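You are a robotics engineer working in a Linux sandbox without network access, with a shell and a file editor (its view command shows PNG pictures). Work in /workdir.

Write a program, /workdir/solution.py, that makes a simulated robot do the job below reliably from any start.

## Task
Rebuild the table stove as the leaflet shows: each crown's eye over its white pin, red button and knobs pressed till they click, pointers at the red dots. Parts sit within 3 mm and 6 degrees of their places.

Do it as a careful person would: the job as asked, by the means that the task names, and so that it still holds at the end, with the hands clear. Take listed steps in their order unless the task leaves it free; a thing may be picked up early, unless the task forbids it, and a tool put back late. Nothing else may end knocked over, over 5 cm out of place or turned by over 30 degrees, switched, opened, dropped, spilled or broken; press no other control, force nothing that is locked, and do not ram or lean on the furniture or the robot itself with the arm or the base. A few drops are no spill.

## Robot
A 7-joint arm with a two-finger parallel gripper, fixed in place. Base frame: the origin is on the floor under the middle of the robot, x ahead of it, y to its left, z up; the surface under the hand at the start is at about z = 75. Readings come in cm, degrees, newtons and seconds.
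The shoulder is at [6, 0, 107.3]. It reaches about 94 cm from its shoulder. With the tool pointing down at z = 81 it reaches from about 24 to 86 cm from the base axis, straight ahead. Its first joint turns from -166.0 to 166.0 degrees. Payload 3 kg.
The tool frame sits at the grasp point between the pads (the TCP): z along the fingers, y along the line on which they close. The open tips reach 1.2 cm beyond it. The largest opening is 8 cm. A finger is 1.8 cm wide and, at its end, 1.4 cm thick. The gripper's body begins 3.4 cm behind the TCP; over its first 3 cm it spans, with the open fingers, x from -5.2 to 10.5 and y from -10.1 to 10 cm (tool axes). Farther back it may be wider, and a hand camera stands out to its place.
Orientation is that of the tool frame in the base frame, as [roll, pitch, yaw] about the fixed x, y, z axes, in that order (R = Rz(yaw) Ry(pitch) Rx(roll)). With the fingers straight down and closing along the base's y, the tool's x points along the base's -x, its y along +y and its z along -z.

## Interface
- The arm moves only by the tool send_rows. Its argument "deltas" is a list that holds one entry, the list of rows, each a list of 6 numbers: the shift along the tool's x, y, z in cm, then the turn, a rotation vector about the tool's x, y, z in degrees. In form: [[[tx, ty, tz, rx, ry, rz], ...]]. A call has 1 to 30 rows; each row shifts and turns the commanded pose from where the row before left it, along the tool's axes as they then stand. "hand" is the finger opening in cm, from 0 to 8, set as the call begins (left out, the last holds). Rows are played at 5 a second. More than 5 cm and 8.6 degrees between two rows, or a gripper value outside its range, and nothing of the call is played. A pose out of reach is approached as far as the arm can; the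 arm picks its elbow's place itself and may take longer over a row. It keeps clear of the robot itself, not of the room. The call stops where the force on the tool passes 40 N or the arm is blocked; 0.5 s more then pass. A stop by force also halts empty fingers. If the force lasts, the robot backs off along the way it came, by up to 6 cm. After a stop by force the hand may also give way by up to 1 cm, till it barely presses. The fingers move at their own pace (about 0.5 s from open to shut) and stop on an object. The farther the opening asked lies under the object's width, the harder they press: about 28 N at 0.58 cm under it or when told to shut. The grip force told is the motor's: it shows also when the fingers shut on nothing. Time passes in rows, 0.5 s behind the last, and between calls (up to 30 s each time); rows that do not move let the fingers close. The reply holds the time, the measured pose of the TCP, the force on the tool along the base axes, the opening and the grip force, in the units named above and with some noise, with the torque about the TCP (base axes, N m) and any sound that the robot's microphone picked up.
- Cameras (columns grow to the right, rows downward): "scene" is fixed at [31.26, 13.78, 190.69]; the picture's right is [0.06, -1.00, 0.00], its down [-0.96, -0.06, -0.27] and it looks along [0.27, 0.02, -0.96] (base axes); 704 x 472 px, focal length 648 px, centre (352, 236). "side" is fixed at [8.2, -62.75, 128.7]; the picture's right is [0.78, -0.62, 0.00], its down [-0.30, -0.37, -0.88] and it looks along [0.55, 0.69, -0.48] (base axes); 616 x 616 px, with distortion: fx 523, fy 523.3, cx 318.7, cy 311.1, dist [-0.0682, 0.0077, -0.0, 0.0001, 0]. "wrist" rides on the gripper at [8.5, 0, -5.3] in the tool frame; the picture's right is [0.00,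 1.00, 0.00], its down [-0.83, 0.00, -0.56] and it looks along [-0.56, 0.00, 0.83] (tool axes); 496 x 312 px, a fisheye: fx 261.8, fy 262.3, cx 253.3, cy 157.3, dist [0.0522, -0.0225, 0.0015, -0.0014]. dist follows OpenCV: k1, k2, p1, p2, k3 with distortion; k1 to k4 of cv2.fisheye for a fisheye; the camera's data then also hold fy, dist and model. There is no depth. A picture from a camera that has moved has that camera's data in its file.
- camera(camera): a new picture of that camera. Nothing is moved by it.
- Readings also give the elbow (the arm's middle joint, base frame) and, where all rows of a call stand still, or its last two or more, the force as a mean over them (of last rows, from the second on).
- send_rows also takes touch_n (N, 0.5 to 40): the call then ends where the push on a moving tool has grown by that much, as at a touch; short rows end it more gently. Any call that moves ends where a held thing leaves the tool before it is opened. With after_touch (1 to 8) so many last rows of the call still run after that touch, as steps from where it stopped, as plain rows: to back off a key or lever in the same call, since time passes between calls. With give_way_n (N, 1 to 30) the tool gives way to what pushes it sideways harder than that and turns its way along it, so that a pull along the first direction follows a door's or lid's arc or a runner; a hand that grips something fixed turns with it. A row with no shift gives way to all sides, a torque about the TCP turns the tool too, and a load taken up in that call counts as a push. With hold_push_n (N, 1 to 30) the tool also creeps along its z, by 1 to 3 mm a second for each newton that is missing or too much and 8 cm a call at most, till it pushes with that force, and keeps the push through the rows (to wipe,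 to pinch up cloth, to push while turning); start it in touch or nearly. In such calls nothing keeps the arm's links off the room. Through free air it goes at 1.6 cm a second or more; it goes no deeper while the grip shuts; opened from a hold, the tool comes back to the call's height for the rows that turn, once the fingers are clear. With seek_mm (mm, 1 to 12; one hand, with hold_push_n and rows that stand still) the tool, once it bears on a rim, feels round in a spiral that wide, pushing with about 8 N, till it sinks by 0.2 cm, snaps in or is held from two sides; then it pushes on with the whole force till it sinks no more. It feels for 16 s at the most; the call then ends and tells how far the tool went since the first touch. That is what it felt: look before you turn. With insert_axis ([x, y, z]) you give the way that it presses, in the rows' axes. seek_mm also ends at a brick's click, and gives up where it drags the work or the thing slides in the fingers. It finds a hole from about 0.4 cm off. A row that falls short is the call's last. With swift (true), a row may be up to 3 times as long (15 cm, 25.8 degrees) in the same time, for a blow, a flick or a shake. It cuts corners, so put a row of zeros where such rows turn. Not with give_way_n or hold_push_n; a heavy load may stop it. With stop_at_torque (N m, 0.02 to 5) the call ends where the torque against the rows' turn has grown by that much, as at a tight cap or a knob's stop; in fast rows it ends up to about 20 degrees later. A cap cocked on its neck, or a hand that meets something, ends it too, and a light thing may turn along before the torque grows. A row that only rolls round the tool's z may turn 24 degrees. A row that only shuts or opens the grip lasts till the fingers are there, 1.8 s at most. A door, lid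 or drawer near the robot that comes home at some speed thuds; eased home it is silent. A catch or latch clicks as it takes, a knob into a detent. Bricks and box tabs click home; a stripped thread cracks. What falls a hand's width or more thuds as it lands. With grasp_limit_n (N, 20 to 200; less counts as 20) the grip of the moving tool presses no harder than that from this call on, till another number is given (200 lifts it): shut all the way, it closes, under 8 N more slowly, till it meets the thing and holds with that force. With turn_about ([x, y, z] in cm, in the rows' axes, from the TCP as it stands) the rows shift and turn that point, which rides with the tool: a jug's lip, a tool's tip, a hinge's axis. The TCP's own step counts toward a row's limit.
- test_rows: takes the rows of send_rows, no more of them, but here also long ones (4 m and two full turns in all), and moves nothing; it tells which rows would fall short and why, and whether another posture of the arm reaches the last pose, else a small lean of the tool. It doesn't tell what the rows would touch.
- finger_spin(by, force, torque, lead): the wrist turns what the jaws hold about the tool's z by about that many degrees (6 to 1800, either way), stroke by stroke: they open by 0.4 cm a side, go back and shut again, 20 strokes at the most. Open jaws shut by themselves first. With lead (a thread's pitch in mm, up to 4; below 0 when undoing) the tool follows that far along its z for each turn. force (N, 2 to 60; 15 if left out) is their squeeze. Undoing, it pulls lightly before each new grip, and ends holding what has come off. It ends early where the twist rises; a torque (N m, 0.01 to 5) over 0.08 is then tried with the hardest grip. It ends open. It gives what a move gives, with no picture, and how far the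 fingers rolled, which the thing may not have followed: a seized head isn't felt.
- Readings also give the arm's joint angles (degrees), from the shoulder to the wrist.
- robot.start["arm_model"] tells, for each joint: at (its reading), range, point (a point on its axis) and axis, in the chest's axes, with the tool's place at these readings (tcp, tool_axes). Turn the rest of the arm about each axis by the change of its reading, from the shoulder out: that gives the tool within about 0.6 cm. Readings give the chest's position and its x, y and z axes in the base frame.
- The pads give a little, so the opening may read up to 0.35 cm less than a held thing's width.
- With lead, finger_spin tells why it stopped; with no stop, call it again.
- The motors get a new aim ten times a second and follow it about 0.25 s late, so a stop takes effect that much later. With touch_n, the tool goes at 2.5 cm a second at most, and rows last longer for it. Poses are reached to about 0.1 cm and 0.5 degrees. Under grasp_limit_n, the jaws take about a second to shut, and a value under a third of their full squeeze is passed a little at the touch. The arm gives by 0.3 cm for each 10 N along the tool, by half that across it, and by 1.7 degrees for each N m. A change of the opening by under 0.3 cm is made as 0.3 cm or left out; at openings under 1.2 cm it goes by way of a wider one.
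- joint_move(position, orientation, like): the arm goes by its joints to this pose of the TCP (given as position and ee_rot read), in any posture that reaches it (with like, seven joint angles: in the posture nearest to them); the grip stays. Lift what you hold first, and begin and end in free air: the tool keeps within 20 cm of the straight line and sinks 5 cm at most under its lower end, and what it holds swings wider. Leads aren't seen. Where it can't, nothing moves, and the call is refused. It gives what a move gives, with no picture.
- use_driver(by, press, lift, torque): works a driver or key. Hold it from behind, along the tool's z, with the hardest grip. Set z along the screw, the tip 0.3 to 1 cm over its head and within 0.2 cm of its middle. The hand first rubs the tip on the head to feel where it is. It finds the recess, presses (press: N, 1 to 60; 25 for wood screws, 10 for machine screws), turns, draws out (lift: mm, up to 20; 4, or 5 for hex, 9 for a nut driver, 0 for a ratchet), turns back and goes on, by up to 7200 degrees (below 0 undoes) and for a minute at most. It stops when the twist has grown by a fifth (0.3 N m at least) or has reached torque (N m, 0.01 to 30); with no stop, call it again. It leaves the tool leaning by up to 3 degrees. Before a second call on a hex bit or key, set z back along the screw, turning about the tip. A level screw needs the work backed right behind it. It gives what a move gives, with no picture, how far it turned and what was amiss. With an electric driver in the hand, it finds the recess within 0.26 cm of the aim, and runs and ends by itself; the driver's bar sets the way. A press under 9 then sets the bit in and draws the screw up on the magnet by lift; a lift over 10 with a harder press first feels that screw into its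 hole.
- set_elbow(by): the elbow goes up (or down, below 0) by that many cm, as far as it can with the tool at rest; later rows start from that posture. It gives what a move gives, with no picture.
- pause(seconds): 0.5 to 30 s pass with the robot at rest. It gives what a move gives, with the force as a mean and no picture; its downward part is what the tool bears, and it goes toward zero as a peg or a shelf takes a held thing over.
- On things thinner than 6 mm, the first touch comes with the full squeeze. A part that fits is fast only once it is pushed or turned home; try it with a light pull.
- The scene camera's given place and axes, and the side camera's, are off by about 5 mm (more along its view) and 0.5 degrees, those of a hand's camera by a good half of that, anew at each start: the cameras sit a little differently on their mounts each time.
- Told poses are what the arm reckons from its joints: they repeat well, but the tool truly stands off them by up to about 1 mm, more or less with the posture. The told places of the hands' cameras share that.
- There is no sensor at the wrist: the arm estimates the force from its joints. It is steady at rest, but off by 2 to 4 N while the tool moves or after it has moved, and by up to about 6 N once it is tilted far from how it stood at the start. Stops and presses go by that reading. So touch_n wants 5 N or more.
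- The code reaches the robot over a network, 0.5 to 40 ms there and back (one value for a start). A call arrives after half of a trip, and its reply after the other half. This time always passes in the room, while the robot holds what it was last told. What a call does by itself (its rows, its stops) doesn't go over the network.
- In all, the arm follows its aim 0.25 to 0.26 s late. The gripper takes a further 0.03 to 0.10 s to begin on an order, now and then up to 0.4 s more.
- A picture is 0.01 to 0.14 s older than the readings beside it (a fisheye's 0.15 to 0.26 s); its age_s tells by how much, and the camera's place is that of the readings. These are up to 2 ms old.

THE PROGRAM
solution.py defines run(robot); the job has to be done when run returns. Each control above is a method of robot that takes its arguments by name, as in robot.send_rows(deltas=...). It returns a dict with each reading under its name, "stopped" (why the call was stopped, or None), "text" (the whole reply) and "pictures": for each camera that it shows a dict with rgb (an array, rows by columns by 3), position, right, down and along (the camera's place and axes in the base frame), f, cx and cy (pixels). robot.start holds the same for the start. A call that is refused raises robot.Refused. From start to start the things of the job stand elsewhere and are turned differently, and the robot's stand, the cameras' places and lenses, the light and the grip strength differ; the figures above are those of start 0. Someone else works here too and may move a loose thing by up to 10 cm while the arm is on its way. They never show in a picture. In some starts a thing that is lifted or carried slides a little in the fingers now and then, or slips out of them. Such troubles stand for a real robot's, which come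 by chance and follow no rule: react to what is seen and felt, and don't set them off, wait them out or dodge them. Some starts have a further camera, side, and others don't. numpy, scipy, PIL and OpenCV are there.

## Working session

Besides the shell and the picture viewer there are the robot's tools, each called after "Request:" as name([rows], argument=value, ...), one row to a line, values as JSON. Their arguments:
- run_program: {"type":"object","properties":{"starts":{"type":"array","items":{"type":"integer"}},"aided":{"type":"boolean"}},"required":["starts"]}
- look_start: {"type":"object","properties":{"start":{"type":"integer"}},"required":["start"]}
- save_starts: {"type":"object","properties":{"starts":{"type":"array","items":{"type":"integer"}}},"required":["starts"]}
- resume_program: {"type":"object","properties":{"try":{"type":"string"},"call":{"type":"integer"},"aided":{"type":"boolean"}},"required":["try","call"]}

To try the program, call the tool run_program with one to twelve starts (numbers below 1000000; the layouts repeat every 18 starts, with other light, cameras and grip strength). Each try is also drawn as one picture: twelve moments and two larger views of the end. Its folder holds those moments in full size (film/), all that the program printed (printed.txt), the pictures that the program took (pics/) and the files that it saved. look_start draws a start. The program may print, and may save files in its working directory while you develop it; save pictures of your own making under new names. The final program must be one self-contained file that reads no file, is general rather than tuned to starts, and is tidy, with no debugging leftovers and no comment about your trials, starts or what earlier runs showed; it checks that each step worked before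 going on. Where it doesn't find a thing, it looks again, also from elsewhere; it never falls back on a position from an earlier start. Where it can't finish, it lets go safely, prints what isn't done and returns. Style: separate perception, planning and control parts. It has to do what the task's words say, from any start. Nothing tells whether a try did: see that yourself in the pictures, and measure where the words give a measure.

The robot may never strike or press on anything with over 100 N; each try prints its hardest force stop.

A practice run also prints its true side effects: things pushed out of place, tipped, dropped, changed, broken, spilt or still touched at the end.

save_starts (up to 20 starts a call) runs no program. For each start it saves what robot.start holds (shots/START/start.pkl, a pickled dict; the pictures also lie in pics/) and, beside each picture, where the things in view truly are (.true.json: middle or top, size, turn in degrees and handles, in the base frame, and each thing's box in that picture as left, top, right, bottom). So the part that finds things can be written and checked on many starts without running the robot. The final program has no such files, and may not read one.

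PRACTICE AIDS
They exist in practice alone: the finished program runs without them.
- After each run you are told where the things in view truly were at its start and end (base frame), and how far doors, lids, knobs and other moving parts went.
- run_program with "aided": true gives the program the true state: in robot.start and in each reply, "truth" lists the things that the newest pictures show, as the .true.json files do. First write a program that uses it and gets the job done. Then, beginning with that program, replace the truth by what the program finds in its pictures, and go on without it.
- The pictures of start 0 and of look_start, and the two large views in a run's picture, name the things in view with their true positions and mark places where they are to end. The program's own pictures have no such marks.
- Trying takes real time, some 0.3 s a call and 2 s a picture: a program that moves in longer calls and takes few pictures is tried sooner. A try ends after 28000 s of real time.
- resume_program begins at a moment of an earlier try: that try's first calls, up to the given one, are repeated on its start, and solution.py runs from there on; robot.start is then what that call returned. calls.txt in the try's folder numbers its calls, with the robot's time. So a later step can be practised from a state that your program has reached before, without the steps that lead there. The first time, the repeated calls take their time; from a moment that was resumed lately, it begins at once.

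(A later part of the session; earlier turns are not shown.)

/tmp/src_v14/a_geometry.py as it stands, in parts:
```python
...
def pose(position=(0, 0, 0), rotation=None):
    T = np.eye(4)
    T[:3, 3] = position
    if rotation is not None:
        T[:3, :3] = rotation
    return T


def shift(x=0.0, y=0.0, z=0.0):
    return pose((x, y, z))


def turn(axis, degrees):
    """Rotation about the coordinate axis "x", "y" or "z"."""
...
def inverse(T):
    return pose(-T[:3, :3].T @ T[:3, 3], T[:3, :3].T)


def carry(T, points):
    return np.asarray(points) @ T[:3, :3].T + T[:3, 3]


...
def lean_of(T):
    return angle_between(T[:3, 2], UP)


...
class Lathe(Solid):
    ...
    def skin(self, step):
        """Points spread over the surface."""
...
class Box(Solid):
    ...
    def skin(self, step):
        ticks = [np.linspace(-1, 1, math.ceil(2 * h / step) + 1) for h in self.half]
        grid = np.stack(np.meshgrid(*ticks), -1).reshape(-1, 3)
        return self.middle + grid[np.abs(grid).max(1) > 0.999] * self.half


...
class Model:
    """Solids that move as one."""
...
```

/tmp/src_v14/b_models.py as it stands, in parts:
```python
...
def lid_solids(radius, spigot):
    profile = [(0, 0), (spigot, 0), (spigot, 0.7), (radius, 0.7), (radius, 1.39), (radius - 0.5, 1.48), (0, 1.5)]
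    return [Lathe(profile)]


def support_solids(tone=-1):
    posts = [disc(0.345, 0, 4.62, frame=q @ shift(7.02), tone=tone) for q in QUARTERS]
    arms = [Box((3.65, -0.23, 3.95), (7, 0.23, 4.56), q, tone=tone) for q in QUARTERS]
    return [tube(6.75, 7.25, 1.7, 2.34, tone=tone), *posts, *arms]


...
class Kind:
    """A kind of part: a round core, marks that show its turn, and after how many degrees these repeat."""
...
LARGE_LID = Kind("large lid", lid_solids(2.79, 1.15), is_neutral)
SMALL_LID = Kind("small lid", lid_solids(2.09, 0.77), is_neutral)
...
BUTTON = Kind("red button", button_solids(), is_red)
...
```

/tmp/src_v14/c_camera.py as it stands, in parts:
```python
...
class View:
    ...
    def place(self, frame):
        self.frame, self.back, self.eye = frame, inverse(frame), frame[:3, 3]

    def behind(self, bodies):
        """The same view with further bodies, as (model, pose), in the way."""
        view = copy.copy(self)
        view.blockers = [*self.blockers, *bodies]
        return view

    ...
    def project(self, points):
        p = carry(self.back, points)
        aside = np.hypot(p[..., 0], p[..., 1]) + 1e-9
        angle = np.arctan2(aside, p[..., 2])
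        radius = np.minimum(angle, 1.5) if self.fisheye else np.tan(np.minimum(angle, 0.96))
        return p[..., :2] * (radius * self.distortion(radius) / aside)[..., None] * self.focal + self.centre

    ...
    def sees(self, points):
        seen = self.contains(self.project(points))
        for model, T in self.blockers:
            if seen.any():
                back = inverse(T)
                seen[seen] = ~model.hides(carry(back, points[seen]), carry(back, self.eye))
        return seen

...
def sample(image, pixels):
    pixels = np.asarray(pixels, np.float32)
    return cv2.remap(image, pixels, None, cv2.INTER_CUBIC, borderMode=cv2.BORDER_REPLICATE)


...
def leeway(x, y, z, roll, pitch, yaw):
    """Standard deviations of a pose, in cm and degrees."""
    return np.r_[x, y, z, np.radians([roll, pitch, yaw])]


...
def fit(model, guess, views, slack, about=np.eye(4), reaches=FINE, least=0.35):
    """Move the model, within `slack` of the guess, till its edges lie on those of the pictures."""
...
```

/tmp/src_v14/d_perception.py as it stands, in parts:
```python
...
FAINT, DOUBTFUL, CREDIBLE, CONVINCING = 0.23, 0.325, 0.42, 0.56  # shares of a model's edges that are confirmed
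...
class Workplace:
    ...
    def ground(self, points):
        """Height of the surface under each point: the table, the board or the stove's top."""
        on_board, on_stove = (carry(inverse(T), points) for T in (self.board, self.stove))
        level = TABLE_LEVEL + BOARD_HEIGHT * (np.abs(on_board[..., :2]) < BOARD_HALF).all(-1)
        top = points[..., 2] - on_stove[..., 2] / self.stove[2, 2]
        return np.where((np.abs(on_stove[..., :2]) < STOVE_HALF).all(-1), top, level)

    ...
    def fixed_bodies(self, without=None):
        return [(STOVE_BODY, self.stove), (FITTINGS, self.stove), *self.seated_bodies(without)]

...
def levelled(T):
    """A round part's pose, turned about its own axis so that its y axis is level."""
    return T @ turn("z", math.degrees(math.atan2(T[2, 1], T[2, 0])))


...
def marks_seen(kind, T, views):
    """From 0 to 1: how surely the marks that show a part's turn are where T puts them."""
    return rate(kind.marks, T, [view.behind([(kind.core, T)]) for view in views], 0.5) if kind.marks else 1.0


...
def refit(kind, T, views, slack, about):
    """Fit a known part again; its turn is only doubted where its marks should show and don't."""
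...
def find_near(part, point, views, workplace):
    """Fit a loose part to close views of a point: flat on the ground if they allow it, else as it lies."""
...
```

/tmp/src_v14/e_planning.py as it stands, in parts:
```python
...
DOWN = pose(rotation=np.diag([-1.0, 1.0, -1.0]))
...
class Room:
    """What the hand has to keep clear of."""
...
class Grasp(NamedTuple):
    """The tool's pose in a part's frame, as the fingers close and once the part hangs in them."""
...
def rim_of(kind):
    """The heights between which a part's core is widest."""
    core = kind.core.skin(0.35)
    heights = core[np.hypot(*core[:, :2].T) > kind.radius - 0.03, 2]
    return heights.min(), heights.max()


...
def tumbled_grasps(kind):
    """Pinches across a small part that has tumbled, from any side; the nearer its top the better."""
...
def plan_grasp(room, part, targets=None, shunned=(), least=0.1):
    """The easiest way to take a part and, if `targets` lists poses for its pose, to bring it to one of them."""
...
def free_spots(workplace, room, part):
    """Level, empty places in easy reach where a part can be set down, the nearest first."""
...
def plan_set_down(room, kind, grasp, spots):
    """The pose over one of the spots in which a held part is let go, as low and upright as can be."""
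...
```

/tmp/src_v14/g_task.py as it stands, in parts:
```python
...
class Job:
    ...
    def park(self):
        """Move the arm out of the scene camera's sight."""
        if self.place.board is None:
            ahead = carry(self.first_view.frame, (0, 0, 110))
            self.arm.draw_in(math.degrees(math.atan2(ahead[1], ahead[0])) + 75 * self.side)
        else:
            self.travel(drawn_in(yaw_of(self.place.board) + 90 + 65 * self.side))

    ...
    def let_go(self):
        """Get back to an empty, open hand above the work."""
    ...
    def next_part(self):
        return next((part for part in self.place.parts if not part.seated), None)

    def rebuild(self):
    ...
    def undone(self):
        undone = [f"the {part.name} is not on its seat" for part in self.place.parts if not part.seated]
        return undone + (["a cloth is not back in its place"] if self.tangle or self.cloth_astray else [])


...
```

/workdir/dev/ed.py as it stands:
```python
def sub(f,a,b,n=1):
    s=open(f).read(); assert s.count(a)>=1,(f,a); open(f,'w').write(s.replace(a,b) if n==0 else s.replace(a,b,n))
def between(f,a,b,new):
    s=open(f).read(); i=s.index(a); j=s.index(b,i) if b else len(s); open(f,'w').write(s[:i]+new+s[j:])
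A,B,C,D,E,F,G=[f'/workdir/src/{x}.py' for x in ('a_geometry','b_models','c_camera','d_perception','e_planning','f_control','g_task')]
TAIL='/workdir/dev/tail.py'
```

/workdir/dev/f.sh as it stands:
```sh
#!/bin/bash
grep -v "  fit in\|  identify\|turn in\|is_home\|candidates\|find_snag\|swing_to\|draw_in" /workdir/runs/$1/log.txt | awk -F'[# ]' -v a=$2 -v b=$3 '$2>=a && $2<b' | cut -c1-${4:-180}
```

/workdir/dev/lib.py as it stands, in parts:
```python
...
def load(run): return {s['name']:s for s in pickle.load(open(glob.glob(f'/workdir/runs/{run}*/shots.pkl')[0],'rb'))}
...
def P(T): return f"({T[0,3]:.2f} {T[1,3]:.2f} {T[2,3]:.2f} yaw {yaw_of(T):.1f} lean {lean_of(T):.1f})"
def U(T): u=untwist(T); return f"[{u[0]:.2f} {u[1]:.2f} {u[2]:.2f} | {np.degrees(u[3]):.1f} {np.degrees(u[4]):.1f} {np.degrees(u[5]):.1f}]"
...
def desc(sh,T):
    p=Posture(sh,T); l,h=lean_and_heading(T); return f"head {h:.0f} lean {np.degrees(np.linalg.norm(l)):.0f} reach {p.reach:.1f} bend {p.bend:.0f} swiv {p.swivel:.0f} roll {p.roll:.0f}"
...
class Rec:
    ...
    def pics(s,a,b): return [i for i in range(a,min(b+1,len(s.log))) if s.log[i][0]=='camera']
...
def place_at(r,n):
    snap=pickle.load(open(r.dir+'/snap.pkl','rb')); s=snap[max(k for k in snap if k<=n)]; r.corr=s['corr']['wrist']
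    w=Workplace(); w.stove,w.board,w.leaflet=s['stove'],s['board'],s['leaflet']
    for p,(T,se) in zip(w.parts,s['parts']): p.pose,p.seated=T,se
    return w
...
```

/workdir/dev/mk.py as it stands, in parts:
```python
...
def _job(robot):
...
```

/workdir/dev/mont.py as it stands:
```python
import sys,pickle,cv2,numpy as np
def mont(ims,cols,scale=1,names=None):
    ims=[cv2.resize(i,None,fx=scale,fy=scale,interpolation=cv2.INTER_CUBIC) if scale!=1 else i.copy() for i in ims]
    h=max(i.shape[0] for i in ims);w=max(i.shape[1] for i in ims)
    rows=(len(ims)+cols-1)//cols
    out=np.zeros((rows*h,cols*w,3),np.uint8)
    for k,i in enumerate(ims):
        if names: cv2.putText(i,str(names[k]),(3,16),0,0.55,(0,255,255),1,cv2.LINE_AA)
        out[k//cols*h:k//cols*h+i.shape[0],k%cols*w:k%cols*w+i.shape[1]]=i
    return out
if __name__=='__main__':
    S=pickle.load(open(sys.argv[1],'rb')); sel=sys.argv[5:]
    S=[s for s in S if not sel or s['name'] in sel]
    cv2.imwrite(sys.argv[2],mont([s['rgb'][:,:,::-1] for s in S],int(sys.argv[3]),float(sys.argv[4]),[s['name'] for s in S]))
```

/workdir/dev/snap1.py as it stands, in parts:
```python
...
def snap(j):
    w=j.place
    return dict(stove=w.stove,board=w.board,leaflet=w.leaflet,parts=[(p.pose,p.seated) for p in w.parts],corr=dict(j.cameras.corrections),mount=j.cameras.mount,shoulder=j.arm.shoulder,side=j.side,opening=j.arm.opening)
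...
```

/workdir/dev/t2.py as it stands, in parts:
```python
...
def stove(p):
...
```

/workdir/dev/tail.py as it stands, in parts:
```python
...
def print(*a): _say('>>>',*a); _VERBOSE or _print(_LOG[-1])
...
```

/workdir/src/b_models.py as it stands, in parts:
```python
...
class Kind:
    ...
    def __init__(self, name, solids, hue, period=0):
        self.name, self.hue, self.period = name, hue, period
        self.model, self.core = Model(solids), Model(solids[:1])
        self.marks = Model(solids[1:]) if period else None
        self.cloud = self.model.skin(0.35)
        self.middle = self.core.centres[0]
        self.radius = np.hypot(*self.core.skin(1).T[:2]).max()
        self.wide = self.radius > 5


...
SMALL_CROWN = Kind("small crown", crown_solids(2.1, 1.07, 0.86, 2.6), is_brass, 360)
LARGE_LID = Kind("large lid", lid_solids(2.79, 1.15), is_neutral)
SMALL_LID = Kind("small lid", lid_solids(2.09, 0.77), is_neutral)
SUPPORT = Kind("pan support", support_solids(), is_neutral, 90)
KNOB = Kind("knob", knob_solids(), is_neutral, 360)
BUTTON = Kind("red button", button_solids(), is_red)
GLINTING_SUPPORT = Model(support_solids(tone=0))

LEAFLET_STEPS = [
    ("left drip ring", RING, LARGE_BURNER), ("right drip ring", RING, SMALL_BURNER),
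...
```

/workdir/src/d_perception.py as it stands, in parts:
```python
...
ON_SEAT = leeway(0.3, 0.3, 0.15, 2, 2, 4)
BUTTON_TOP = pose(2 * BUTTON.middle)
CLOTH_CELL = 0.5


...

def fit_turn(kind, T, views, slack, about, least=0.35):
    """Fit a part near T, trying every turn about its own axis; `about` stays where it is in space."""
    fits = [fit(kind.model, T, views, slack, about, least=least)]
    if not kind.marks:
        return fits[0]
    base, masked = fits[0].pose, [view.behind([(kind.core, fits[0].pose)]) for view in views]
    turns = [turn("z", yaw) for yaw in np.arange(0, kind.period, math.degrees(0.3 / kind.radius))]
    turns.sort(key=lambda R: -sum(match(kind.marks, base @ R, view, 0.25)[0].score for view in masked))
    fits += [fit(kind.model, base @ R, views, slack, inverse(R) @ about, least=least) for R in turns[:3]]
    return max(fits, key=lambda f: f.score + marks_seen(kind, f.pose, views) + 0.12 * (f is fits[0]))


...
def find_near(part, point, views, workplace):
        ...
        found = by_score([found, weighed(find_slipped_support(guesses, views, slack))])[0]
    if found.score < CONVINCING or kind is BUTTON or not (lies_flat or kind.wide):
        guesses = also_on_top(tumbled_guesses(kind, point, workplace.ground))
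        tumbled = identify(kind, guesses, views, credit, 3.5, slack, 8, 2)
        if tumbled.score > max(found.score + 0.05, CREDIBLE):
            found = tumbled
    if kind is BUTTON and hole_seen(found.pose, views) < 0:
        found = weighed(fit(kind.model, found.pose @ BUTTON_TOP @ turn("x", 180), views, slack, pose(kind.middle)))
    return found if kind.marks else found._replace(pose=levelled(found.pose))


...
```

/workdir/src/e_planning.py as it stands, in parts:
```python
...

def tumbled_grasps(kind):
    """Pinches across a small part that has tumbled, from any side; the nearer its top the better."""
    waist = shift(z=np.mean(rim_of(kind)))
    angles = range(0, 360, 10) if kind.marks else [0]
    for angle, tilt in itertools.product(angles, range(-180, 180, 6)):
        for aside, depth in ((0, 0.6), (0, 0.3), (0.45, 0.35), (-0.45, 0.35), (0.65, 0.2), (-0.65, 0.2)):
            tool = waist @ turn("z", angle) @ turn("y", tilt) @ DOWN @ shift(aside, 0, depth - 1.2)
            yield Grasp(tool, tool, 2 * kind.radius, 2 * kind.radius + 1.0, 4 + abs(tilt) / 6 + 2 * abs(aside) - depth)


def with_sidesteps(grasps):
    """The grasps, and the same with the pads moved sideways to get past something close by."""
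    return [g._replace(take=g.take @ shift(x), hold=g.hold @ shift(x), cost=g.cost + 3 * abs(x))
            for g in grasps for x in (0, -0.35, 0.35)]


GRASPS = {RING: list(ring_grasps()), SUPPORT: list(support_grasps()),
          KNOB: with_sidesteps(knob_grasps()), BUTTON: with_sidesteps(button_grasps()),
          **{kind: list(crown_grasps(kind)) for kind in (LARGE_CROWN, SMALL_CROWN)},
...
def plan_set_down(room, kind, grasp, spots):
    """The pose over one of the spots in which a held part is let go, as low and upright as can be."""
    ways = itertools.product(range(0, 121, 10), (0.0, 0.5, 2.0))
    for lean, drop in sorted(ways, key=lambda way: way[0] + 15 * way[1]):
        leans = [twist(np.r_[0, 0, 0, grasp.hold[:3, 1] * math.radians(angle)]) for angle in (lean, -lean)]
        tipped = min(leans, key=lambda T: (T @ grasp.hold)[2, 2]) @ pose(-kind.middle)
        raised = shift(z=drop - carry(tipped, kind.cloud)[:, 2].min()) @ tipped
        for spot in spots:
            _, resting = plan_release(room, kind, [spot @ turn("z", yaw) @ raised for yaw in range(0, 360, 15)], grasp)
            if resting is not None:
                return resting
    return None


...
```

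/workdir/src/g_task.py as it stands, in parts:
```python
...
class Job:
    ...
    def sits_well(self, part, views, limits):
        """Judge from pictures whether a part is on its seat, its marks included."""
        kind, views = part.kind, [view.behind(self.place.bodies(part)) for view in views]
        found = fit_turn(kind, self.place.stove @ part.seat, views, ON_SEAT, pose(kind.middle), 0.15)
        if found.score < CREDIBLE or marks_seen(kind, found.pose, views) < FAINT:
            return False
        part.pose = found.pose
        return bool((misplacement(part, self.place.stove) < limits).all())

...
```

View /workdir/v/a.png

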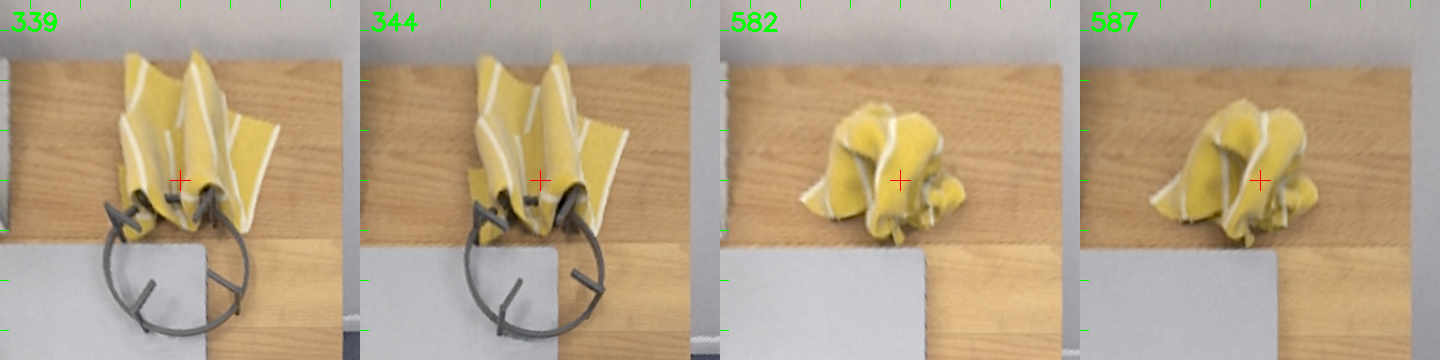

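```bash
cd /workdir && export OMP_NUM_THREADS=1 OPENBLAS_NUM_THREADS=1 && cat > /tmp/e2.py <<'EOF'
exec(open('dev/ed.py').read())
sub(D,'''def fit_turn(kind, T''','''def spigot_on_top(kind, T, views):
    """Whether a lid whose disc is as at pose T shows the dark side of its spigot, and so lies upside down."""
    spigot, darkness = kind.core.skin(0.35), []
    radius = np.hypot(*spigot[spigot[:, 2] < 0.5, :2].T).max()
    for view in views:
        x, y, _ = carry(inverse(T), view.eye)
        arc = [T @ turn("z", math.degrees(math.atan2(y, x)) + angle) for angle in range(-40, 41, 8)]
        line = [(radius + out, 0, 1.8) for out in np.arange(-0.8, 0.81, 0.1)]
        points = np.array([carry(frame, line) for frame in arc])
        if view.sees(points.reshape(-1, 3)).all():
            grey = np.median(sample(view.rgb, view.project(points)).mean(2), axis=0)
            darkness.append(max(1 - grey[k] / min(grey[k - 4], grey[k + 4]) for k in range(4, len(grey) - 4)))
    return darkness


def fit_turn(kind, T''')
EOF
python /tmp/e2.py; cat > dev/t122.py <<'EOF'
exec(open('dev/lib.py').read())
runs=sorted(glob.glob('/workdir/runs/0[67][0-9]_start*'))
for d in runs[::-1][:48]:
    if not os.path.exists(d+'/snap.pkl'): continue
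    try: r=Rec(os.path.basename(d))
    except Exception as e: continue
    out=[]
    for m in re.finditer(r'#(\d+) t\d+ (examine|sits_well) (small|large) lid (?:at \[.*?\] -> True \((\S+) (\S+) (\S+) yaw|(?:True|False) (\d)v)',r.txt):
        n=int(m[1]); kind=SMALL_LID if m[3]=='small' else LARGE_LID
        try: w=place_at(r,n)
        except Exception: continue
        p=next(p for p in w.parts if p.kind is kind)
        if m[2]=='examine': T=shift(*map(float,m.group(4,5,6))); k=2
        else: T=w.stove@p.seat; k=int(m[7])
        ids=[i for i in r.pics(n-20,n) if 'wrist' in r.log[i][2]['pictures']][-k:]
        views=[r.view(i).behind(w.fixed_bodies(p)) for i in ids]
        out.append(f"{n}{m[2][0]}{m[3][0]}:"+','.join(f'{x:.2f}'[1:] if x>=0 else '-' for x in spigot_on_top(kind,T,views)))
    print(os.path.basename(d),' '.join(out),flush=True)
EOF
time python dev/t122.py
```

```text
071_start227 195el:.02,- 223sl:- 229es:.01,.05 257ss:.04 395ss:.04,-,.02 404ss:-,.05,.01 404sl:-,.03 582ss:-,-,.00 582sl:-,-,-
071_start226 199el:.00,- 227sl:- 233es:.05,- 265ss:.09 274ss:.07,.04,.04 397ss:-,.03,- 397sl:-,-,.02 531ss:-,-,.01 531sl:-,-,-
071_start225 177el:-,.01 206sl:- 212es:.14,.06 242ss:.00 275ss:-,.05,.01 275sl:-,-,- 499ss:.04,.03,- 499sl:-,-,-
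071_start224 198el:.00,- 213el:-,- 238el:-,- 267sl:- 273es:.03,.01 296es:-,.03 305sl:-,-,- 336ss:- 374ss:-,-,- 374sl:-,-,- 492ss:.05,-,- 492sl:-,-,.04 620ss:-,-,.01 620sl:-,-,-
071_start223 190el:.03,- 218sl:- 224es:.09,.04 252ss:.03 899ss:-,.01,- 899sl:-,-,- 1114ss:-,-,.03 1114sl:-,-,.01
071_start222 174el:-,- 203sl:- 209es:.01,- 237ss:.03 501ss:-,-,- 501sl:-,.02,.01
071_start221 187el:-,.04 215sl:.04 221es:-,- 250ss:.02 259ss:.03,.04,- 468ss:-,-,- 468sl:-,-,-
071_start220 180el:-,- 209sl:.02 215es:.02,.01 243ss:- 473ss:-,.03,- 473sl:-,.00,-
071_start219 170el:.02,.01 200sl:- 206es:-,- 236ss:.07 454ss:-,-,.02 454sl:-,-,-
071_start218 200el:-,- 228sl:.01 234es:.02,.01 261es:.01,- 290ss:- 603ss:-,.02,- 603sl:-,-,- 784ss:-,-,- 784sl:.00,-,-
071_start217 192el:-,- 225el:.76,.56 264sl:.87 273sl:.78,.47,.62 281es:-,- 312ss:.03 609ss:.05,.06,- 618ss:-,.03,.00 618sl:.77,.70 627sl:.50,.59,.79 804ss:-,.02,.01 804sl:.73,.58,.67 813sl:.66,.53,.70
071_start216 173el:.04,- 200sl:- 206es:.07,.03 235es:.78,.44 245sl:-,-,- 274ss:.69 283ss:.73,.33,.73 503ss:.47,.62,.71 503sl:-,-,-
070_start201 181ss:-,-,.05 181sl:-,-,-
069_start212 226el:.02,- 254sl:- 260es:.01,- 282es:.04,.05 291sl:-,-,- 309es:-,.09 335ss:.10 543ss:.03,.02,.02 543sl:-,-,-
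069_start211 199el:.05,.02 227sl:.04 233es:-,.06 262ss:- 477ss:-,.01,.00 477sl:-,-,-
069_start210 168el:-,.00 193el:-,- 225el:-,.02 272sl:- 283sl:.04,.02,- 289es:.04,.01 325ss:.04 546ss:-,-,- 546sl:-,-,-
069_start209 169el:.01,- 196sl:- 202es:.06,.06 230ss:.04 481ss:.05,-,- 481sl:-,-,-
069_start208 201el:.00,- 228sl:- 234es:.02,.03 263ss:.03 335ss:-,.03,- 335sl:-,-,- 509ss:-,-,.00 509sl:-,-,-
069_start207 177el:.03,- 205sl:- 216sl:-,-,.03 222es:-,.03 251ss:.01 461ss:-,.08,- 461sl:-,-,-
069_start206 196el:-,- 226sl:.01 232es:.02,- 260ss:- 482ss:-,-,.03 482sl:-,-,-
069_start204 258el:.06,.01 287sl:.03 293es:-,- 320ss:.06 650ss:.01,.01,- 650sl:.06,.04,-
069_start203 171el:-,- 200sl:- 206es:-,- 234ss:.07 359ss:.04,-,- 359sl:-,-,- 485ss:-,-,- 485sl:-,-,-
069_start202 174el:.01,- 202sl:.15 208es:.07,.03 235ss:- 244ss:.02,.01,.01 460ss:-,-,- 460sl:-,-,.03
069_start201 169el:.03,.02 198sl:.01 207sl:-,.01,.03 213es:-,.00 241ss:-
069_start198 201el:.02,- 228sl:- 234es:-,.04 263ss:.07 476ss:-,.00,.00 476sl:-,-,-
068_start132 125ss:-,-,- 125sl:.01,.02,-
067_start187 171el:.06,.02 197sl:.10 203es:.07,.05 232ss:.11 295ss:.03,.02,.01 295sl:-,-,- 729ss:-,-,.03 729sl:-,-,- 937ss:-,-,.03 937sl:-,.03,.03
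067_start177 171el:.03,- 200sl:.05 206es:.12,- 235ss:.06 613ss:.05,.03,- 613sl:-,-,- 789ss:.02,-,- 789sl:-,-,-
067_start169 168el:.07,- 196sl:.08 202es:-,- 233ss:.03 621ss:-,-,- 621sl:-,-,- 834ss:-,-,.02 834sl:-,-,-
067_start164 202el:.05,- 231sl:- 237es:.02,.01 266ss:- 547ss:-,.03,- 547sl:-,-,- 723ss:-,-,.01 723sl:-,-,-
067_start163 171el:-,.04 201sl:- 207es:-,- 235ss:- 526ss:-,.03,- 526sl:-,-,- 710ss:-,-,.04 710sl:-,-,-
066_start159 170el:.01,.01 189el:-,- 227sl:- 233es:.05,.05 262ss:.05 558ss:-,.00,.06 558sl:-,-,- 743ss:.01,.06,.04 743sl:-,-,-
066_start151 165el:-,.01 194sl:.04 200es:-,- 220es:.05,- 229sl:-,-,.01 260ss:.02 535ss:-,-,- 535sl:-,-,- 764ss:-,- 764sl:-,.02,.08
066_start150 170el:-,.02 198sl:.02 204es:.12,.05 232ss:- 495ss:-,-,.01 495sl:-,.02,.01
066_start146 230el:.05,- 260sl:.06 266es:-,- 296ss:.04 566ss:-,-,- 566sl:-,-,- 756ss:-,.03,.03 756sl:-,-,-
066_start145 170el:-,.02 199sl:- 205es:.04,- 234ss:- 634ss:.00,-,.07 634sl:-,-,- 804ss:-,.01,.04 804sl:-,-,-
065_start137 172el:.03,- 206el:-,- 215sl:-,.06,- 224sl:-,-,.00 230es:.03,.03 259ss:.03 359ss:.05,-,.00 359sl:-,-,- 529ss:.01,-,.04 529sl:-,-,-
065_start136 225el:-,- 254sl:- 260es:-,- 288ss:- 297ss:.02,.06,- 423ss:-,-,- 423sl:-,-,.00 564ss:-,-,- 564sl:-,-,-
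065_start135 167el:-,.00 195sl:.02 201es:-,- 230ss:- 446ss:.05,-,- 446sl:-,-,-
065_start134 199el:-,- 222el:.04,.06 231sl:-,-,.04 240sl:-,-,- 246es:.10,.06 277ss:.07 487ss:-,-,.02 487sl:-,-,-
065_start133 194el:.03,.04 222sl:.05 228es:.13,.08 258ss:.07 513ss:.08,-,- 513sl:-,-,.01 559ss:-,-,.06 559sl:-,-,.03 767ss:-,-,.04 778ss:.02,.06,.06 778sl:.01,.05,-
065_start132 167el:-,- 196sl:.08 202es:.04,.02 231ss:.03 537ss:-,-,- 546ss:-,.02,.02 546sl:.03 646ss:-,-,- 646sl:.01,-,- 754ss:-,-,- 763ss:.03,.03,.01 763sl:.05 856ss:-,-,.01 856sl:-,-,.01
065_start131 201el:-,- 230sl:.01 236es:.03,.02 265ss:- 473ss:-,-,- 473sl:-,-,-
065_start130 169el:.02,- 197sl:.02 203es:.07,- 231ss:- 440ss:-,-,.02 440sl:-,-,.04
065_start129 199el:.03,.02 227sl:.03 233es:.09,.04 263ss:.04 483ss:-,.01,.01 483sl:-,-,-
065_start128 200el:.05,.02 228sl:.01 234es:-,- 268ss:.03 481ss:-,.01,- 481sl:-,-,- 656ss:-,.03,.05 656sl:-,-,-
065_start127 231el:-,.00 260sl:.04 266es:.18,.10 298ss:- 539ss:-,-,.06 539sl:-,-,- 790ss:-,.05,- 790sl:-,-,- 830ss:-,-,.01 830sl:-,-,-
065_start126 172el:-,- 201sl:- 207es:.03,- 234ss:.04 452ss:-,.01,- 452sl:-,-,-
real	0m12.087s
user	0m11.076s
sys	0m0.776s
```

Request:
save_starts(starts=[218])

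```text
shots/218: start.pkl, pics/000_scene.true.json, pics/000_wrist.true.json, pics/000_side.true.json
```

```bash
cd /workdir && export OMP_NUM_THREADS=1 OPENBLAS_NUM_THREADS=1 && cat > /tmp/e3.py <<'EOF'
exec(open('dev/ed.py').read())
between(D,'def spigot_on_top','def fit_turn','''def wrong_side_up(kind, T, views):
    """Whether a lid that lies about flat is the other way up than at T; a spigot on top shows by its dark side."""
    if kind not in LIDS or 30 < lean_of(T) < 150:
        return False
    upright, darkness = lean_of(T) < 90, []
    top = T if upright else T @ LID_FLIP
    line = [(LIDS[kind] + out, 0, 1.8) for out in np.arange(-0.8, 0.81, 0.1)]
    for view in views:
        x, y, _ = carry(inverse(top), view.eye)
        points = np.array([carry(top @ turn("z", math.degrees(math.atan2(y, x)) + angle), line)
                           for angle in range(-40, 41, 8)])
        if view.sees(points.reshape(-1, 3)).all():
            grey = np.median(sample(view.rgb, view.project(points)).mean(2), axis=0) + 1
            darkness.append(1 - (grey[4:-4] / np.minimum(grey[:-8], grey[8:])).min())
    return bool(darkness) and (np.mean(darkness) > 0.3) == upright


''')
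sub(D,'''BUTTON_TOP = pose(2 * BUTTON.middle)
''','''BUTTON_TOP = pose(2 * BUTTON.middle)
LID_FLIP = shift(z=2.0) @ turn("x", 180)  # turns a lid over and leaves its disc where it was
''')
sub(B,'''LARGE_LID = Kind("large lid", lid_solids(2.79, 1.15), is_neutral)
SMALL_LID = Kind("small lid", lid_solids(2.09, 0.77), is_neutral)
''','''LARGE_LID = Kind("large lid", lid_solids(2.79, 1.15), is_neutral)
SMALL_LID = Kind("small lid", lid_solids(2.09, 0.77), is_neutral)
''')
sub(B,'''GLINTING_SUPPORT = Model(support_solids(tone=0))
''','''GLINTING_SUPPORT = Model(support_solids(tone=0))
SPIGOTS = {LARGE_LID: 1.15, SMALL_LID: 0.77}
''')
sub(D,'kind not in LIDS','kind not in SPIGOTS'); sub(D,'LIDS[kind]','SPIGOTS[kind]')
sub(D,'''    return found if kind.marks else found._replace(pose=levelled(found.pose))
''','''    if wrong_side_up(kind, found.pose, views):
        found = found._replace(pose=fit(kind.model, found.pose @ LID_FLIP, views, slack, pose(kind.middle)).pose)
    return found if kind.marks else found._replace(pose=levelled(found.pose))
''')
sub(G,'''        if found.score < CREDIBLE or marks_seen(kind, found.pose, views) < FAINT:
            return False
''','''        if (found.score < CREDIBLE or marks_seen(kind, found.pose, views) < FAINT
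                or wrong_side_up(kind, found.pose, views)):
            return False
''')
EOF
python /tmp/e3.py; cat > dev/t123.py <<'EOF'
exec(open('dev/lib.py').read())
sh=np.array([6,0,107.3])
for run,n,k,pt,napp in [('071_start216',235,5,(65.8,6.5,76.9),250),('071_start217',225,4,(66.7,47.2,76.9),239),('071_start216',283,5,(49.4,18.7,84),None),('071_start217',273,4,(65.1,29.9,85),None),('071_start216',206,5,(64.6,.9,77),211)]:
    r=Rec(run); w=place_at(r,n); p=w.parts[k]; p.seated=False
    views=[r.view(i).behind(w.fixed_bodies(p)) for i in r.pics(n-14,n)[-2:]]
    t=time.time(); f=find_near(p,np.array(pt),views,w); print(run,n,round(f.score,2),P(f.pose),np.round(carry(f.pose,p.kind.middle),2),round(time.time()-t,1))
    p.pose=f.pose
    if napp:
        g=refit(p.kind,p.pose,[r.view(r.pics(napp-3,napp)[-1]).behind(w.fixed_bodies(p))],leeway(0.12,0.12,0.05,0.4,0.4,0.6),pose(p.kind.middle)); print('   refit',round(g.score,2),U(inverse(p.pose)@g.pose))
    if lean_of(p.pose)>25:
        t=time.time(); room=Room(w,sh,p); plan=plan_grasp(room,p)
        if plan is None: print('   NONE'); continue
        print('   grasp',U(plan.grasp.take),desc(sh,plan.source@plan.grasp.take),'cam z',round((plan.source@plan.grasp.take)[2,0],2),round(time.time()-t,1))
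        t=time.time(); R=plan_set_down(room,p.kind,plan.grasp,free_spots(w,room,p)[:16:4])
        print('   down',R is not None and (P(R),desc(sh,R@plan.grasp.hold),'drop',round(carry(R,p.kind.cloud)[:,2].min()-w.ground(R[:3,3]),1)),round(time.time()-t,1))
EOF
python dev/t123.py; python - <<'EOF'
import json,glob
for f in glob.glob('/workdir/shots/218/pics/*.true.json'):
    print(f,[(t['name'],t['centre'],t.get('size')) for t in json.load(open(f))['things'] if 'stove' not in t['name']])
EOF
```

```text
071_start216 235 0.69 (66.00 6.42 77.72 yaw 168.0 lean 179.8) [66.    6.42 76.97] 0.1
   refit 0.61 [-0.05 -0.00 0.02 | -0.5 0.1 -0.0]
   grasp [-0.31 0.00 -0.11 | 0.0 48.0 0.0] head -82 lean 48 reach 57.4 bend 63 swiv 41 roll 38 cam z 0.74 2.5
   down ('(69.89 -3.32 78.49 yaw 120.0 lean 100.0)', 'head 120 lean 32 reach 63.1 bend 69 swiv 18 roll -144', 'drop', np.float64(0.0)) 1.2
071_start217 225 0.68 (66.90 47.23 77.74 yaw 159.5 lean 179.7) [66.91 47.23 76.99] 0.1
   refit 0.68 [-0.02 -0.08 0.03 | -0.3 -0.3 -0.0]
   grasp [-0.09 0.00 0.15 | 0.0 6.0 0.0] head 89 lean 6 reach 70.2 bend 63 swiv 3 roll -48 cam z 0.11 4.6
   down False 1.3
071_start216 283 0.53 (49.40 18.77 84.88 yaw 169.0 lean 178.3) [49.42 18.77 84.13] 1.4
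   grasp [-0.78 0.00 0.60 | 0.0 60.0 0.0] head 9 lean 58 reach 60.8 bend 102 swiv 12 roll 8 cam z 0.85 0.2
   down ('(36.76 48.74 77.43 yaw -135.0 lean 80.0)', 'head -135 lean 40 reach 63.9 bend 86 swiv 6 roll -172', 'drop', np.float64(0.5)) 0.8
071_start217 273 0.57 (65.16 29.66 85.72 yaw -97.4 lean 173.7) [65.17 29.74 84.98] 1.6
   grasp [-0.82 0.00 0.68 | 0.0 66.0 0.0] head 92 lean 60 reach 69.2 bend 101 swiv 26 roll -42 cam z 0.86 0.0
   down ('(36.77 30.26 77.88 yaw -135.0 lean 70.0)', 'head -135 lean 44 reach 51.4 bend 74 swiv 0 roll -180', 'drop', np.float64(0.5)) 1.0
071_start216 206 0.86 (64.69 0.99 76.17 yaw 171.6 lean 0.1) [64.69  0.99 76.92] 0.1
   refit 0.82 [-0.02 -0.00 -0.03 | -0.1 -0.2 -0.0]
/workdir/shots/218/pics/000_wrist.true.json [('steel drip ring', [61.5, 51.0, 76.9], [11.9, 11.6, 1.5]), ('large brass crown', [82.4, 39.4, 77.2], [5.6, 6.7, 2.1]), ('large black burner lid', [73.2, 39.6, 76.9], [5.6, 5.6, 1.5]), ('round pan support', [78.5, 51.2, 78.5], [14.5, 14.5, 4.7]), ('steel drip ring', [52.6, -18.4, 76.7], [11.9, 11.6, 1.5]), ('small brass crown', [81.7, -9.8, 77.2], [4.2, 5.3, 2.1]), ('small black burner lid', [73.2, -7.6, 76.9], [4.2, 4.2, 1.5]), ('round pan support', [83.8, -24.5, 78.0], [14.5, 14.5, 4.7]), ('red spark button', [63.9, -12.5, 77.1], [1.8, 1.8, 1.8])]
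/workdir/shots/218/pics/000_side.true.json [('steel drip ring', [61.5, 51.0, 76.9], [11.9, 11.6, 1.5]), ('large brass crown', [82.4, 39.4, 77.2], [5.6, 6.7, 2.1]), ('large black burner lid', [73.2, 39.6, 76.9], [5.6, 5.6, 1.5]), ('round pan support', [78.5, 51.2, 78.5], [14.5, 14.5, 4.7]), ('steel drip ring', [52.6, -18.4, 76.7], [11.9, 11.6, 1.5]), ('small brass crown', [81.7, -9.8, 77.2], [4.2, 5.3, 2.1]), ('small black burner lid', [73.2, -7.6, 76.9], [4.2, 4.2, 1.5]), ('round pan support', [83.8, -24.5, 78.0], [14.5, 14.5, 4.7]), ('red spark button', [63.9, -12.5, 77.1], [1.8, 1.8, 1.8])]
/workdir/shots/218/pics/000_scene.true.json [('steel drip ring', [61.5, 51.0, 76.9], [11.9, 11.6, 1.5]), ('large brass crown', [82.4, 39.4, 77.2], [5.6, 6.7, 2.1]), ('large black burner lid', [73.2, 39.6, 76.9], [5.6, 5.6, 1.5]), ('round pan support', [78.5, 51.2, 78.5], [14.5, 14.5, 4.7]), ('steel drip ring', [52.6, -18.4, 76.7], [11.9, 11.6, 1.5]), ('small brass crown', [81.7, -9.8, 77.2], [4.2, 5.3, 2.1]), ('small black burner lid', [73.2, -7.6, 76.9], [4.2, 4.2, 1.5]), ('round pan support', [83.8, -24.5, 78.0], [14.5, 14.5, 4.7]), ('red spark button', [63.9, -12.5, 77.1], [1.8, 1.8, 1.8])]
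```

```bash
cd /workdir && export OMP_NUM_THREADS=1 OPENBLAS_NUM_THREADS=1 && cat > /tmp/e4.py <<'EOF'
exec(open('dev/ed.py').read())
sub(B,'''        self.wide = self.radius > 5
''','''        self.wide, self.flat = self.radius > 5, self.radius > 2
''')
between(E,'def tumbled_grasps','def with_sidesteps','''def tumbled_grasps(kind):
    """Pinches across a small part that has tumbled, from any side; the nearer its top the better.

    A flat part is best taken with the camera towards its top, so that the hand can lean far to turn it over.
    The button is also taken askew: it turns between the pads.
    """
    waist, width = shift(z=np.mean(rim_of(kind))), 2 * kind.radius
    angles = range(0, 360, 10) if kind.marks else [0]
    swivels = range(-75, 91, 15) if kind is BUTTON else [0]
    for angle, tilt, swivel in itertools.product(angles, range(-180, 180, 6), swivels):
        for aside, depth in ((0, 0.6), (0, 0.3), (0.45, 0.35), (-0.45, 0.35), (0.65, 0.2), (-0.65, 0.2)):
            take, hold = (waist @ turn("z", angle) @ turn("y", tilt) @ DOWN @ turn("z", by) @ shift(aside, 0, depth - 1.2)
                          for by in (swivel, 0))
            cost = 4 + abs(tilt - 25 * kind.flat) / 6 + 2 * abs(aside) - depth + (30 + abs(swivel) / 5) * bool(swivel)
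            yield Grasp(take, hold, width, width + 1.0 + 0.7 * bool(swivel), cost)


''')
sub(E,'''    ways = itertools.product(range(0, 121, 10), (0.0, 0.5, 2.0))
''','''    ways = itertools.product([lean for lean in range(0, 181, 10) if not (kind.flat and 70 < lean < 160)],
                             (0.0, 0.5, 1.2, 2.0, 3.0))
''')
EOF
python /tmp/e4.py; cat >> dev/t123.py <<'EOF'
r=Rec('071_start218'); w=place_at(r,784); p=w.parts[10]; print(P(p.pose))
t=time.time(); room=Room(w,sh,p); plan=plan_grasp(room,p); print(time.time()-t)
if plan:
    print('   grasp',round(plan.grasp.cost,1),U(inverse(plan.grasp.hold)@plan.grasp.take),desc(sh,plan.source@plan.grasp.take),P(plan.source@plan.grasp.take))
    R=plan_set_down(room,p.kind,plan.grasp,free_spots(w,room,p)[:16:4]); print(P(R),desc(sh,R@plan.grasp.hold))
EOF
python dev/t123.py
```

```text
071_start216 235 0.69 (66.00 6.42 77.72 yaw 168.0 lean 179.8) [66.    6.42 76.97] 0.2
   refit 0.61 [-0.05 -0.00 0.02 | -0.5 0.1 -0.0]
   grasp [-0.06 0.00 -0.15 | 0.0 -30.0 0.0] head 88 lean 30 reach 53.6 bend 41 swiv 37 roll -128 cam z -0.5 1.6
   down ('(66.90 2.67 80.92 yaw -60.0 lean 70.0)', 'head -60 lean 80 reach 69.8 bend 116 swiv 42 roll 39', 'drop', np.float64(3.0)) 3.5
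071_start217 225 0.68 (66.90 47.23 77.74 yaw 159.5 lean 179.7) [66.91 47.23 76.99] 0.1
   refit 0.68 [-0.02 -0.08 0.03 | -0.3 -0.3 -0.0]
   grasp [-0.09 0.00 0.15 | 0.0 6.0 0.0] head 89 lean 6 reach 70.2 bend 63 swiv 3 roll -48 cam z 0.11 5.4
   down ('(45.35 53.29 77.26 yaw 150.0 lean 160.0)', 'head 150 lean 14 reach 59.2 bend 42 swiv 14 roll -115', 'drop', np.float64(0.0)) 1.5
071_start216 283 0.53 (49.40 18.77 84.88 yaw 169.0 lean 178.3) [49.42 18.77 84.13] 1.9
   grasp [0.73 0.00 0.52 | 0.0 -54.0 0.0] head 100 lean 53 reach 41.6 bend 57 swiv 57 roll -153 cam z -0.8 1.3
   down ('(44.89 48.79 76.72 yaw 120.0 lean 70.0)', 'head 120 lean 56 reach 65.1 bend 86 swiv 34 roll -35', 'drop', np.float64(0.0)) 1.6
071_start217 273 0.57 (65.16 29.66 85.72 yaw -97.4 lean 173.7) [65.17 29.74 84.98] 2.3
   grasp [0.40 0.00 0.60 | 0.0 -42.0 0.0] head 165 lean 43 reach 69.1 bend 96 swiv 15 roll -153 cam z -0.68 0.5
   down ('(36.28 30.46 77.88 yaw 90.0 lean 70.0)', 'head 90 lean 68 reach 55.5 bend 93 swiv 44 roll -15', 'drop', np.float64(0.5)) 1.3
071_start216 206 0.86 (64.69 0.99 76.17 yaw 171.6 lean 0.1) [64.69  0.99 76.92] 0.1
   refit 0.82 [-0.02 -0.00 -0.03 | -0.1 -0.2 -0.0]
(51.35 25.03 75.84 yaw -138.9 lean 89.2)
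17.058286666870117
   grasp 61.1 [-0.19 0.46 0.00 | 0.0 -0.0 45.0] head 178 lean 24 reach 47.1 bend 16 swiv 55 roll -85 (52.17 25.66 77.02 yaw 151.0 lean 156.4)
(44.15 25.40 76.08 yaw 105.0 lean 40.0) head 105 lean 62 reach 51.4 bend 78 swiv 50 roll -20
```

```bash
cd /workdir && export OMP_NUM_THREADS=1 OPENBLAS_NUM_THREADS=1 && sed -i 's/70 < lean < 160/70 < lean < 180/' src/e_planning.py && cat > dev/x6.py <<'EOF'

def _run(robot):
    j=_job(robot); j.get_bearings=lambda:None
    n=[p for p in j.place.parts if p.seated]
    if len(n)<6: j.place.parts=j.place.parts; stop=j.next_part()
    else: stop=None
    nx=j.next_part
    j.next_part=lambda: None if (stop is not None and stop.seated) else nx()
    try:
        j.rebuild(); j.park()
    except (Setback,Impasse) as e: print(e); j.let_go()
    print(j.undone())
    r=robot.camera(camera='scene'); _print([(t['name'],t['centre']) for t in r.get('truth',[])])
EOF
python dev/mk.py dev/x6.py 071_start216@229 071_start217@219 071_start218@784
```

```text
(no output)
```

Request:
resume_program(try="071_start216", call=229)

```text
start 216: the program ran to its end; ended at 498 s after 80 calls; force stops 0; side effects: none; picture: runs/073_start216/film.png
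truly, at the start (base frame, cm): cream table stove middle [58.4, 20.5, 79.4], turned 176.0 degrees; steel drip ring middle [56.5, 56.0, 76.9], turned -90.0 degrees; large brass crown middle [77.4, 44.4, 77.2], turned -115.0 degrees; large black burner lid middle [68.2, 44.6, 76.9], turned -90.0 degrees; round pan support middle [73.5, 56.2, 78.5], turned -100.0 degrees; steel drip ring middle [47.6, -18.1, 76.7], turned -56.0 degrees; small brass crown middle [79.1, -5.6, 77.2], turned -124.0 degrees; small black burner lid middle [64.7, 0.9, 76.9], turned -163.0 degrees; round pan support middle [68.8, -22.4, 78.0], turned 57.0 degrees; black stove knob middle [60.5, 44.6, 77.4], turned -60.0 degrees; black stove knob middle [54.5, -4.4, 77.4], turned 69.0 degrees; red spark button middle [44.2, -4.5, 75.9], turned -118.0 degrees
truly, at the end (base frame, cm): cream table stove middle [58.4, 20.5, 79.4], turned 176.0 degrees; steel drip ring middle [66.8, 17.4, 82.2], turned 46.0 degrees; large brass crown middle [66.8, 17.0, 83.0], turned 175.0 degrees; large black burner lid middle [66.8, 17.6, 84.1], turned 149.0 degrees; round pan support middle [73.5, 56.2, 78.5], turned -100.0 degrees; steel drip ring middle [49.3, 18.7, 81.5], turned -89.0 degrees; small brass crown middle [49.2, 18.3, 82.3], turned 176.0 degrees; small black burner lid middle [49.1, 18.8, 83.4], turned -93.0 degrees; round pan support middle [68.8, -22.4, 78.0], turned 57.0 degrees; black stove knob middle [60.5, 44.6, 77.4], turned -60.0 degrees; black stove knob middle [54.5, -4.4, 77.4], turned 69.0 degrees; red spark button middle [44.2, -4.5, 75.9], turned -118.0 degrees
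state 071_start216@229
#79 t498 >>> ['the left pan support is not on its seat', 'the right pan support is not on its seat', 'the left knob is not on its seat', 'the right knob is not on its seat', 'the red button is not on its seat']
[]
```

```bash
cd /workdir; dev/f.sh 073_start216 0 200 190 | grep -v sits_well | head -50; ls runs | tail -4
```

```text
#6 t368 examine small lid at [60.1  6.5 77. ] -> False (60.13 6.54 76.20 yaw -36.1 lean 0.0)
#8 t373 take_stock small lid (65.80 6.54 76.20 yaw -0.0 lean 0.0); left pan support (69.10 -22.43 75.44 yaw 57.1 lean 6.8); right pan support (73.69 56.27 75.86 yaw -10.2 lean 0.5); left kno
#14 t389 examine small lid at [65.8  6.5 76.9] -> True (65.99 6.46 77.76 yaw 83.0 lean 179.4)
#14 t389 plan_grasp small lid NONE
#14 t389 plan_grasp small lid cost 25.9 [-0.06 0.00 -0.15 | 0.0 150.0 0.0] head 83 lean 29 reach 53.0 bend 38 roll -125
#21 t402   refit score 0.61 marks 1.00 change [0.01 0.00 0.07 | -0.1 0.1 0.0]
#26 t410 plan_set_down (63.04 2.79 80.92 yaw -90.0 lean 70.0) head -90 lean 80 reach 57.5 bend 90 roll 28
#33 t429 advance ==== small lid False
#41 t440 examine small lid at [63.1  2.7 77. ] -> True (63.09 -0.30 76.07 yaw -34.5 lean 0.3)
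#41 t440 plan_grasp small lid cost 0.0 [0.08 0.00 1.98 | 0.0 4.0 0.0] head -54 lean 4 reach 49.8 bend 30 roll 48
#46 t448   refit score 0.77 marks 1.00 change [0.02 0.02 -0.00 | 0.1 0.4 0.0]
#53 t457 find_in_hand score 0.95 change [0.01 -0.04 0.05 | 0.5 -0.8 0.0] width 4.08
#56 t462 find_in_hand score 0.84 change [0.01 0.05 0.01 | 0.0 -0.0 0.2] width 4.08
#60 t465 find_in_hand score 0.84 change [0.08 -0.01 -0.07 | 0.0 0.7 -0.0] width 4.08
#64 t471    ! stopped in row 11: the force on the tool changed by as much  None [49.16, 18.92, 84.58] [-1.3, -3.5, 3.5] 4.08 
#64 t471 insert small lid True left [-0.05 0.05 -0.04 | -0.1 -0.1 -0.1] head 55 lean 3 reach 38.8 bend 27 roll -25 j7 -25.8
#69 t477 advance ==== small lid True
#78 t491 inspect ==== ['left pan support', 'right pan support', 'left knob', 'right knob', 'red button']
#79 t498 >>> ['the left pan support is not on its seat', 'the right pan support is not on its seat', 'the left knob is not on its seat', 'the right knob is not on its seat', 'the red button 
#80 t498 cpu 17
071_start225
071_start226
071_start227
073_start216
```

Request:
resume_program(try="071_start217", call=219)

```text
start 217: the program ran to its end; ended at 583 s after 127 calls; force stops 0; side effects: none; picture: runs/074_start217/film.png
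truly, at the start (base frame, cm): cream table stove middle [62.7, 21.0, 80.0], turned -90.0 degrees; steel drip ring middle [56.5, 56.0, 76.9], turned -90.0 degrees; large brass crown middle [77.4, 44.4, 77.2], turned -115.0 degrees; large black burner lid middle [68.2, 44.6, 76.9], turned -90.0 degrees; round pan support middle [73.5, 56.2, 78.5], turned -100.0 degrees; steel drip ring middle [54.5, -20.1, 76.9], turned 172.0 degrees; small brass crown middle [77.4, -2.4, 77.2], turned -65.0 degrees; small black burner lid middle [68.2, -2.6, 76.9], turned -90.0 degrees; round pan support middle [78.3, -17.0, 78.0], turned 7.0 degrees; black stove knob middle [60.5, 44.6, 77.4], turned -60.0 degrees; black stove knob middle [58.4, -10.0, 77.4], turned 100.0 degrees; red spark button middle [55.4, -5.6, 77.1], turned -168.0 degrees; grey stove board middle [65.7, 21.0, 75.6], turned -90.0 degrees
truly, at the end (base frame, cm): cream table stove middle [62.6, 21.0, 80.0], turned -90.0 degrees; steel drip ring middle [65.1, 29.9, 82.4], turned -162.0 degrees; large brass crown middle [65.4, 29.8, 83.2], turned -90.0 degrees; large black burner lid middle [65.0, 29.7, 84.3], turned -64.0 degrees; round pan support middle [73.5, 56.2, 78.5], turned -100.0 degrees; steel drip ring middle [65.1, 12.1, 82.4], turned 159.0 degrees; small brass crown middle [65.6, 12.2, 83.2], turned -90.0 degrees; small black burner lid middle [68.2, -2.6, 76.9], turned -90.0 degrees; round pan support middle [78.3, -17.0, 78.0], turned 7.0 degrees; black stove knob middle [60.5, 44.6, 77.4], turned -60.0 degrees; black stove knob middle [58.4, -10.0, 77.4], turned 101.0 degrees; red spark button middle [55.4, -5.6, 77.1], turned -168.0 degrees
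state 071_start217@219
#18 t392 >>> The large lid: it does not come away.
#126 t583 >>> ['the small lid is not on its seat', 'the left pan support is not on its seat', 'the right pan support is not on its seat', 'the left knob is not on its seat', 'the right knob is not on its seat', 'the red button is not on its seat']
[]
```

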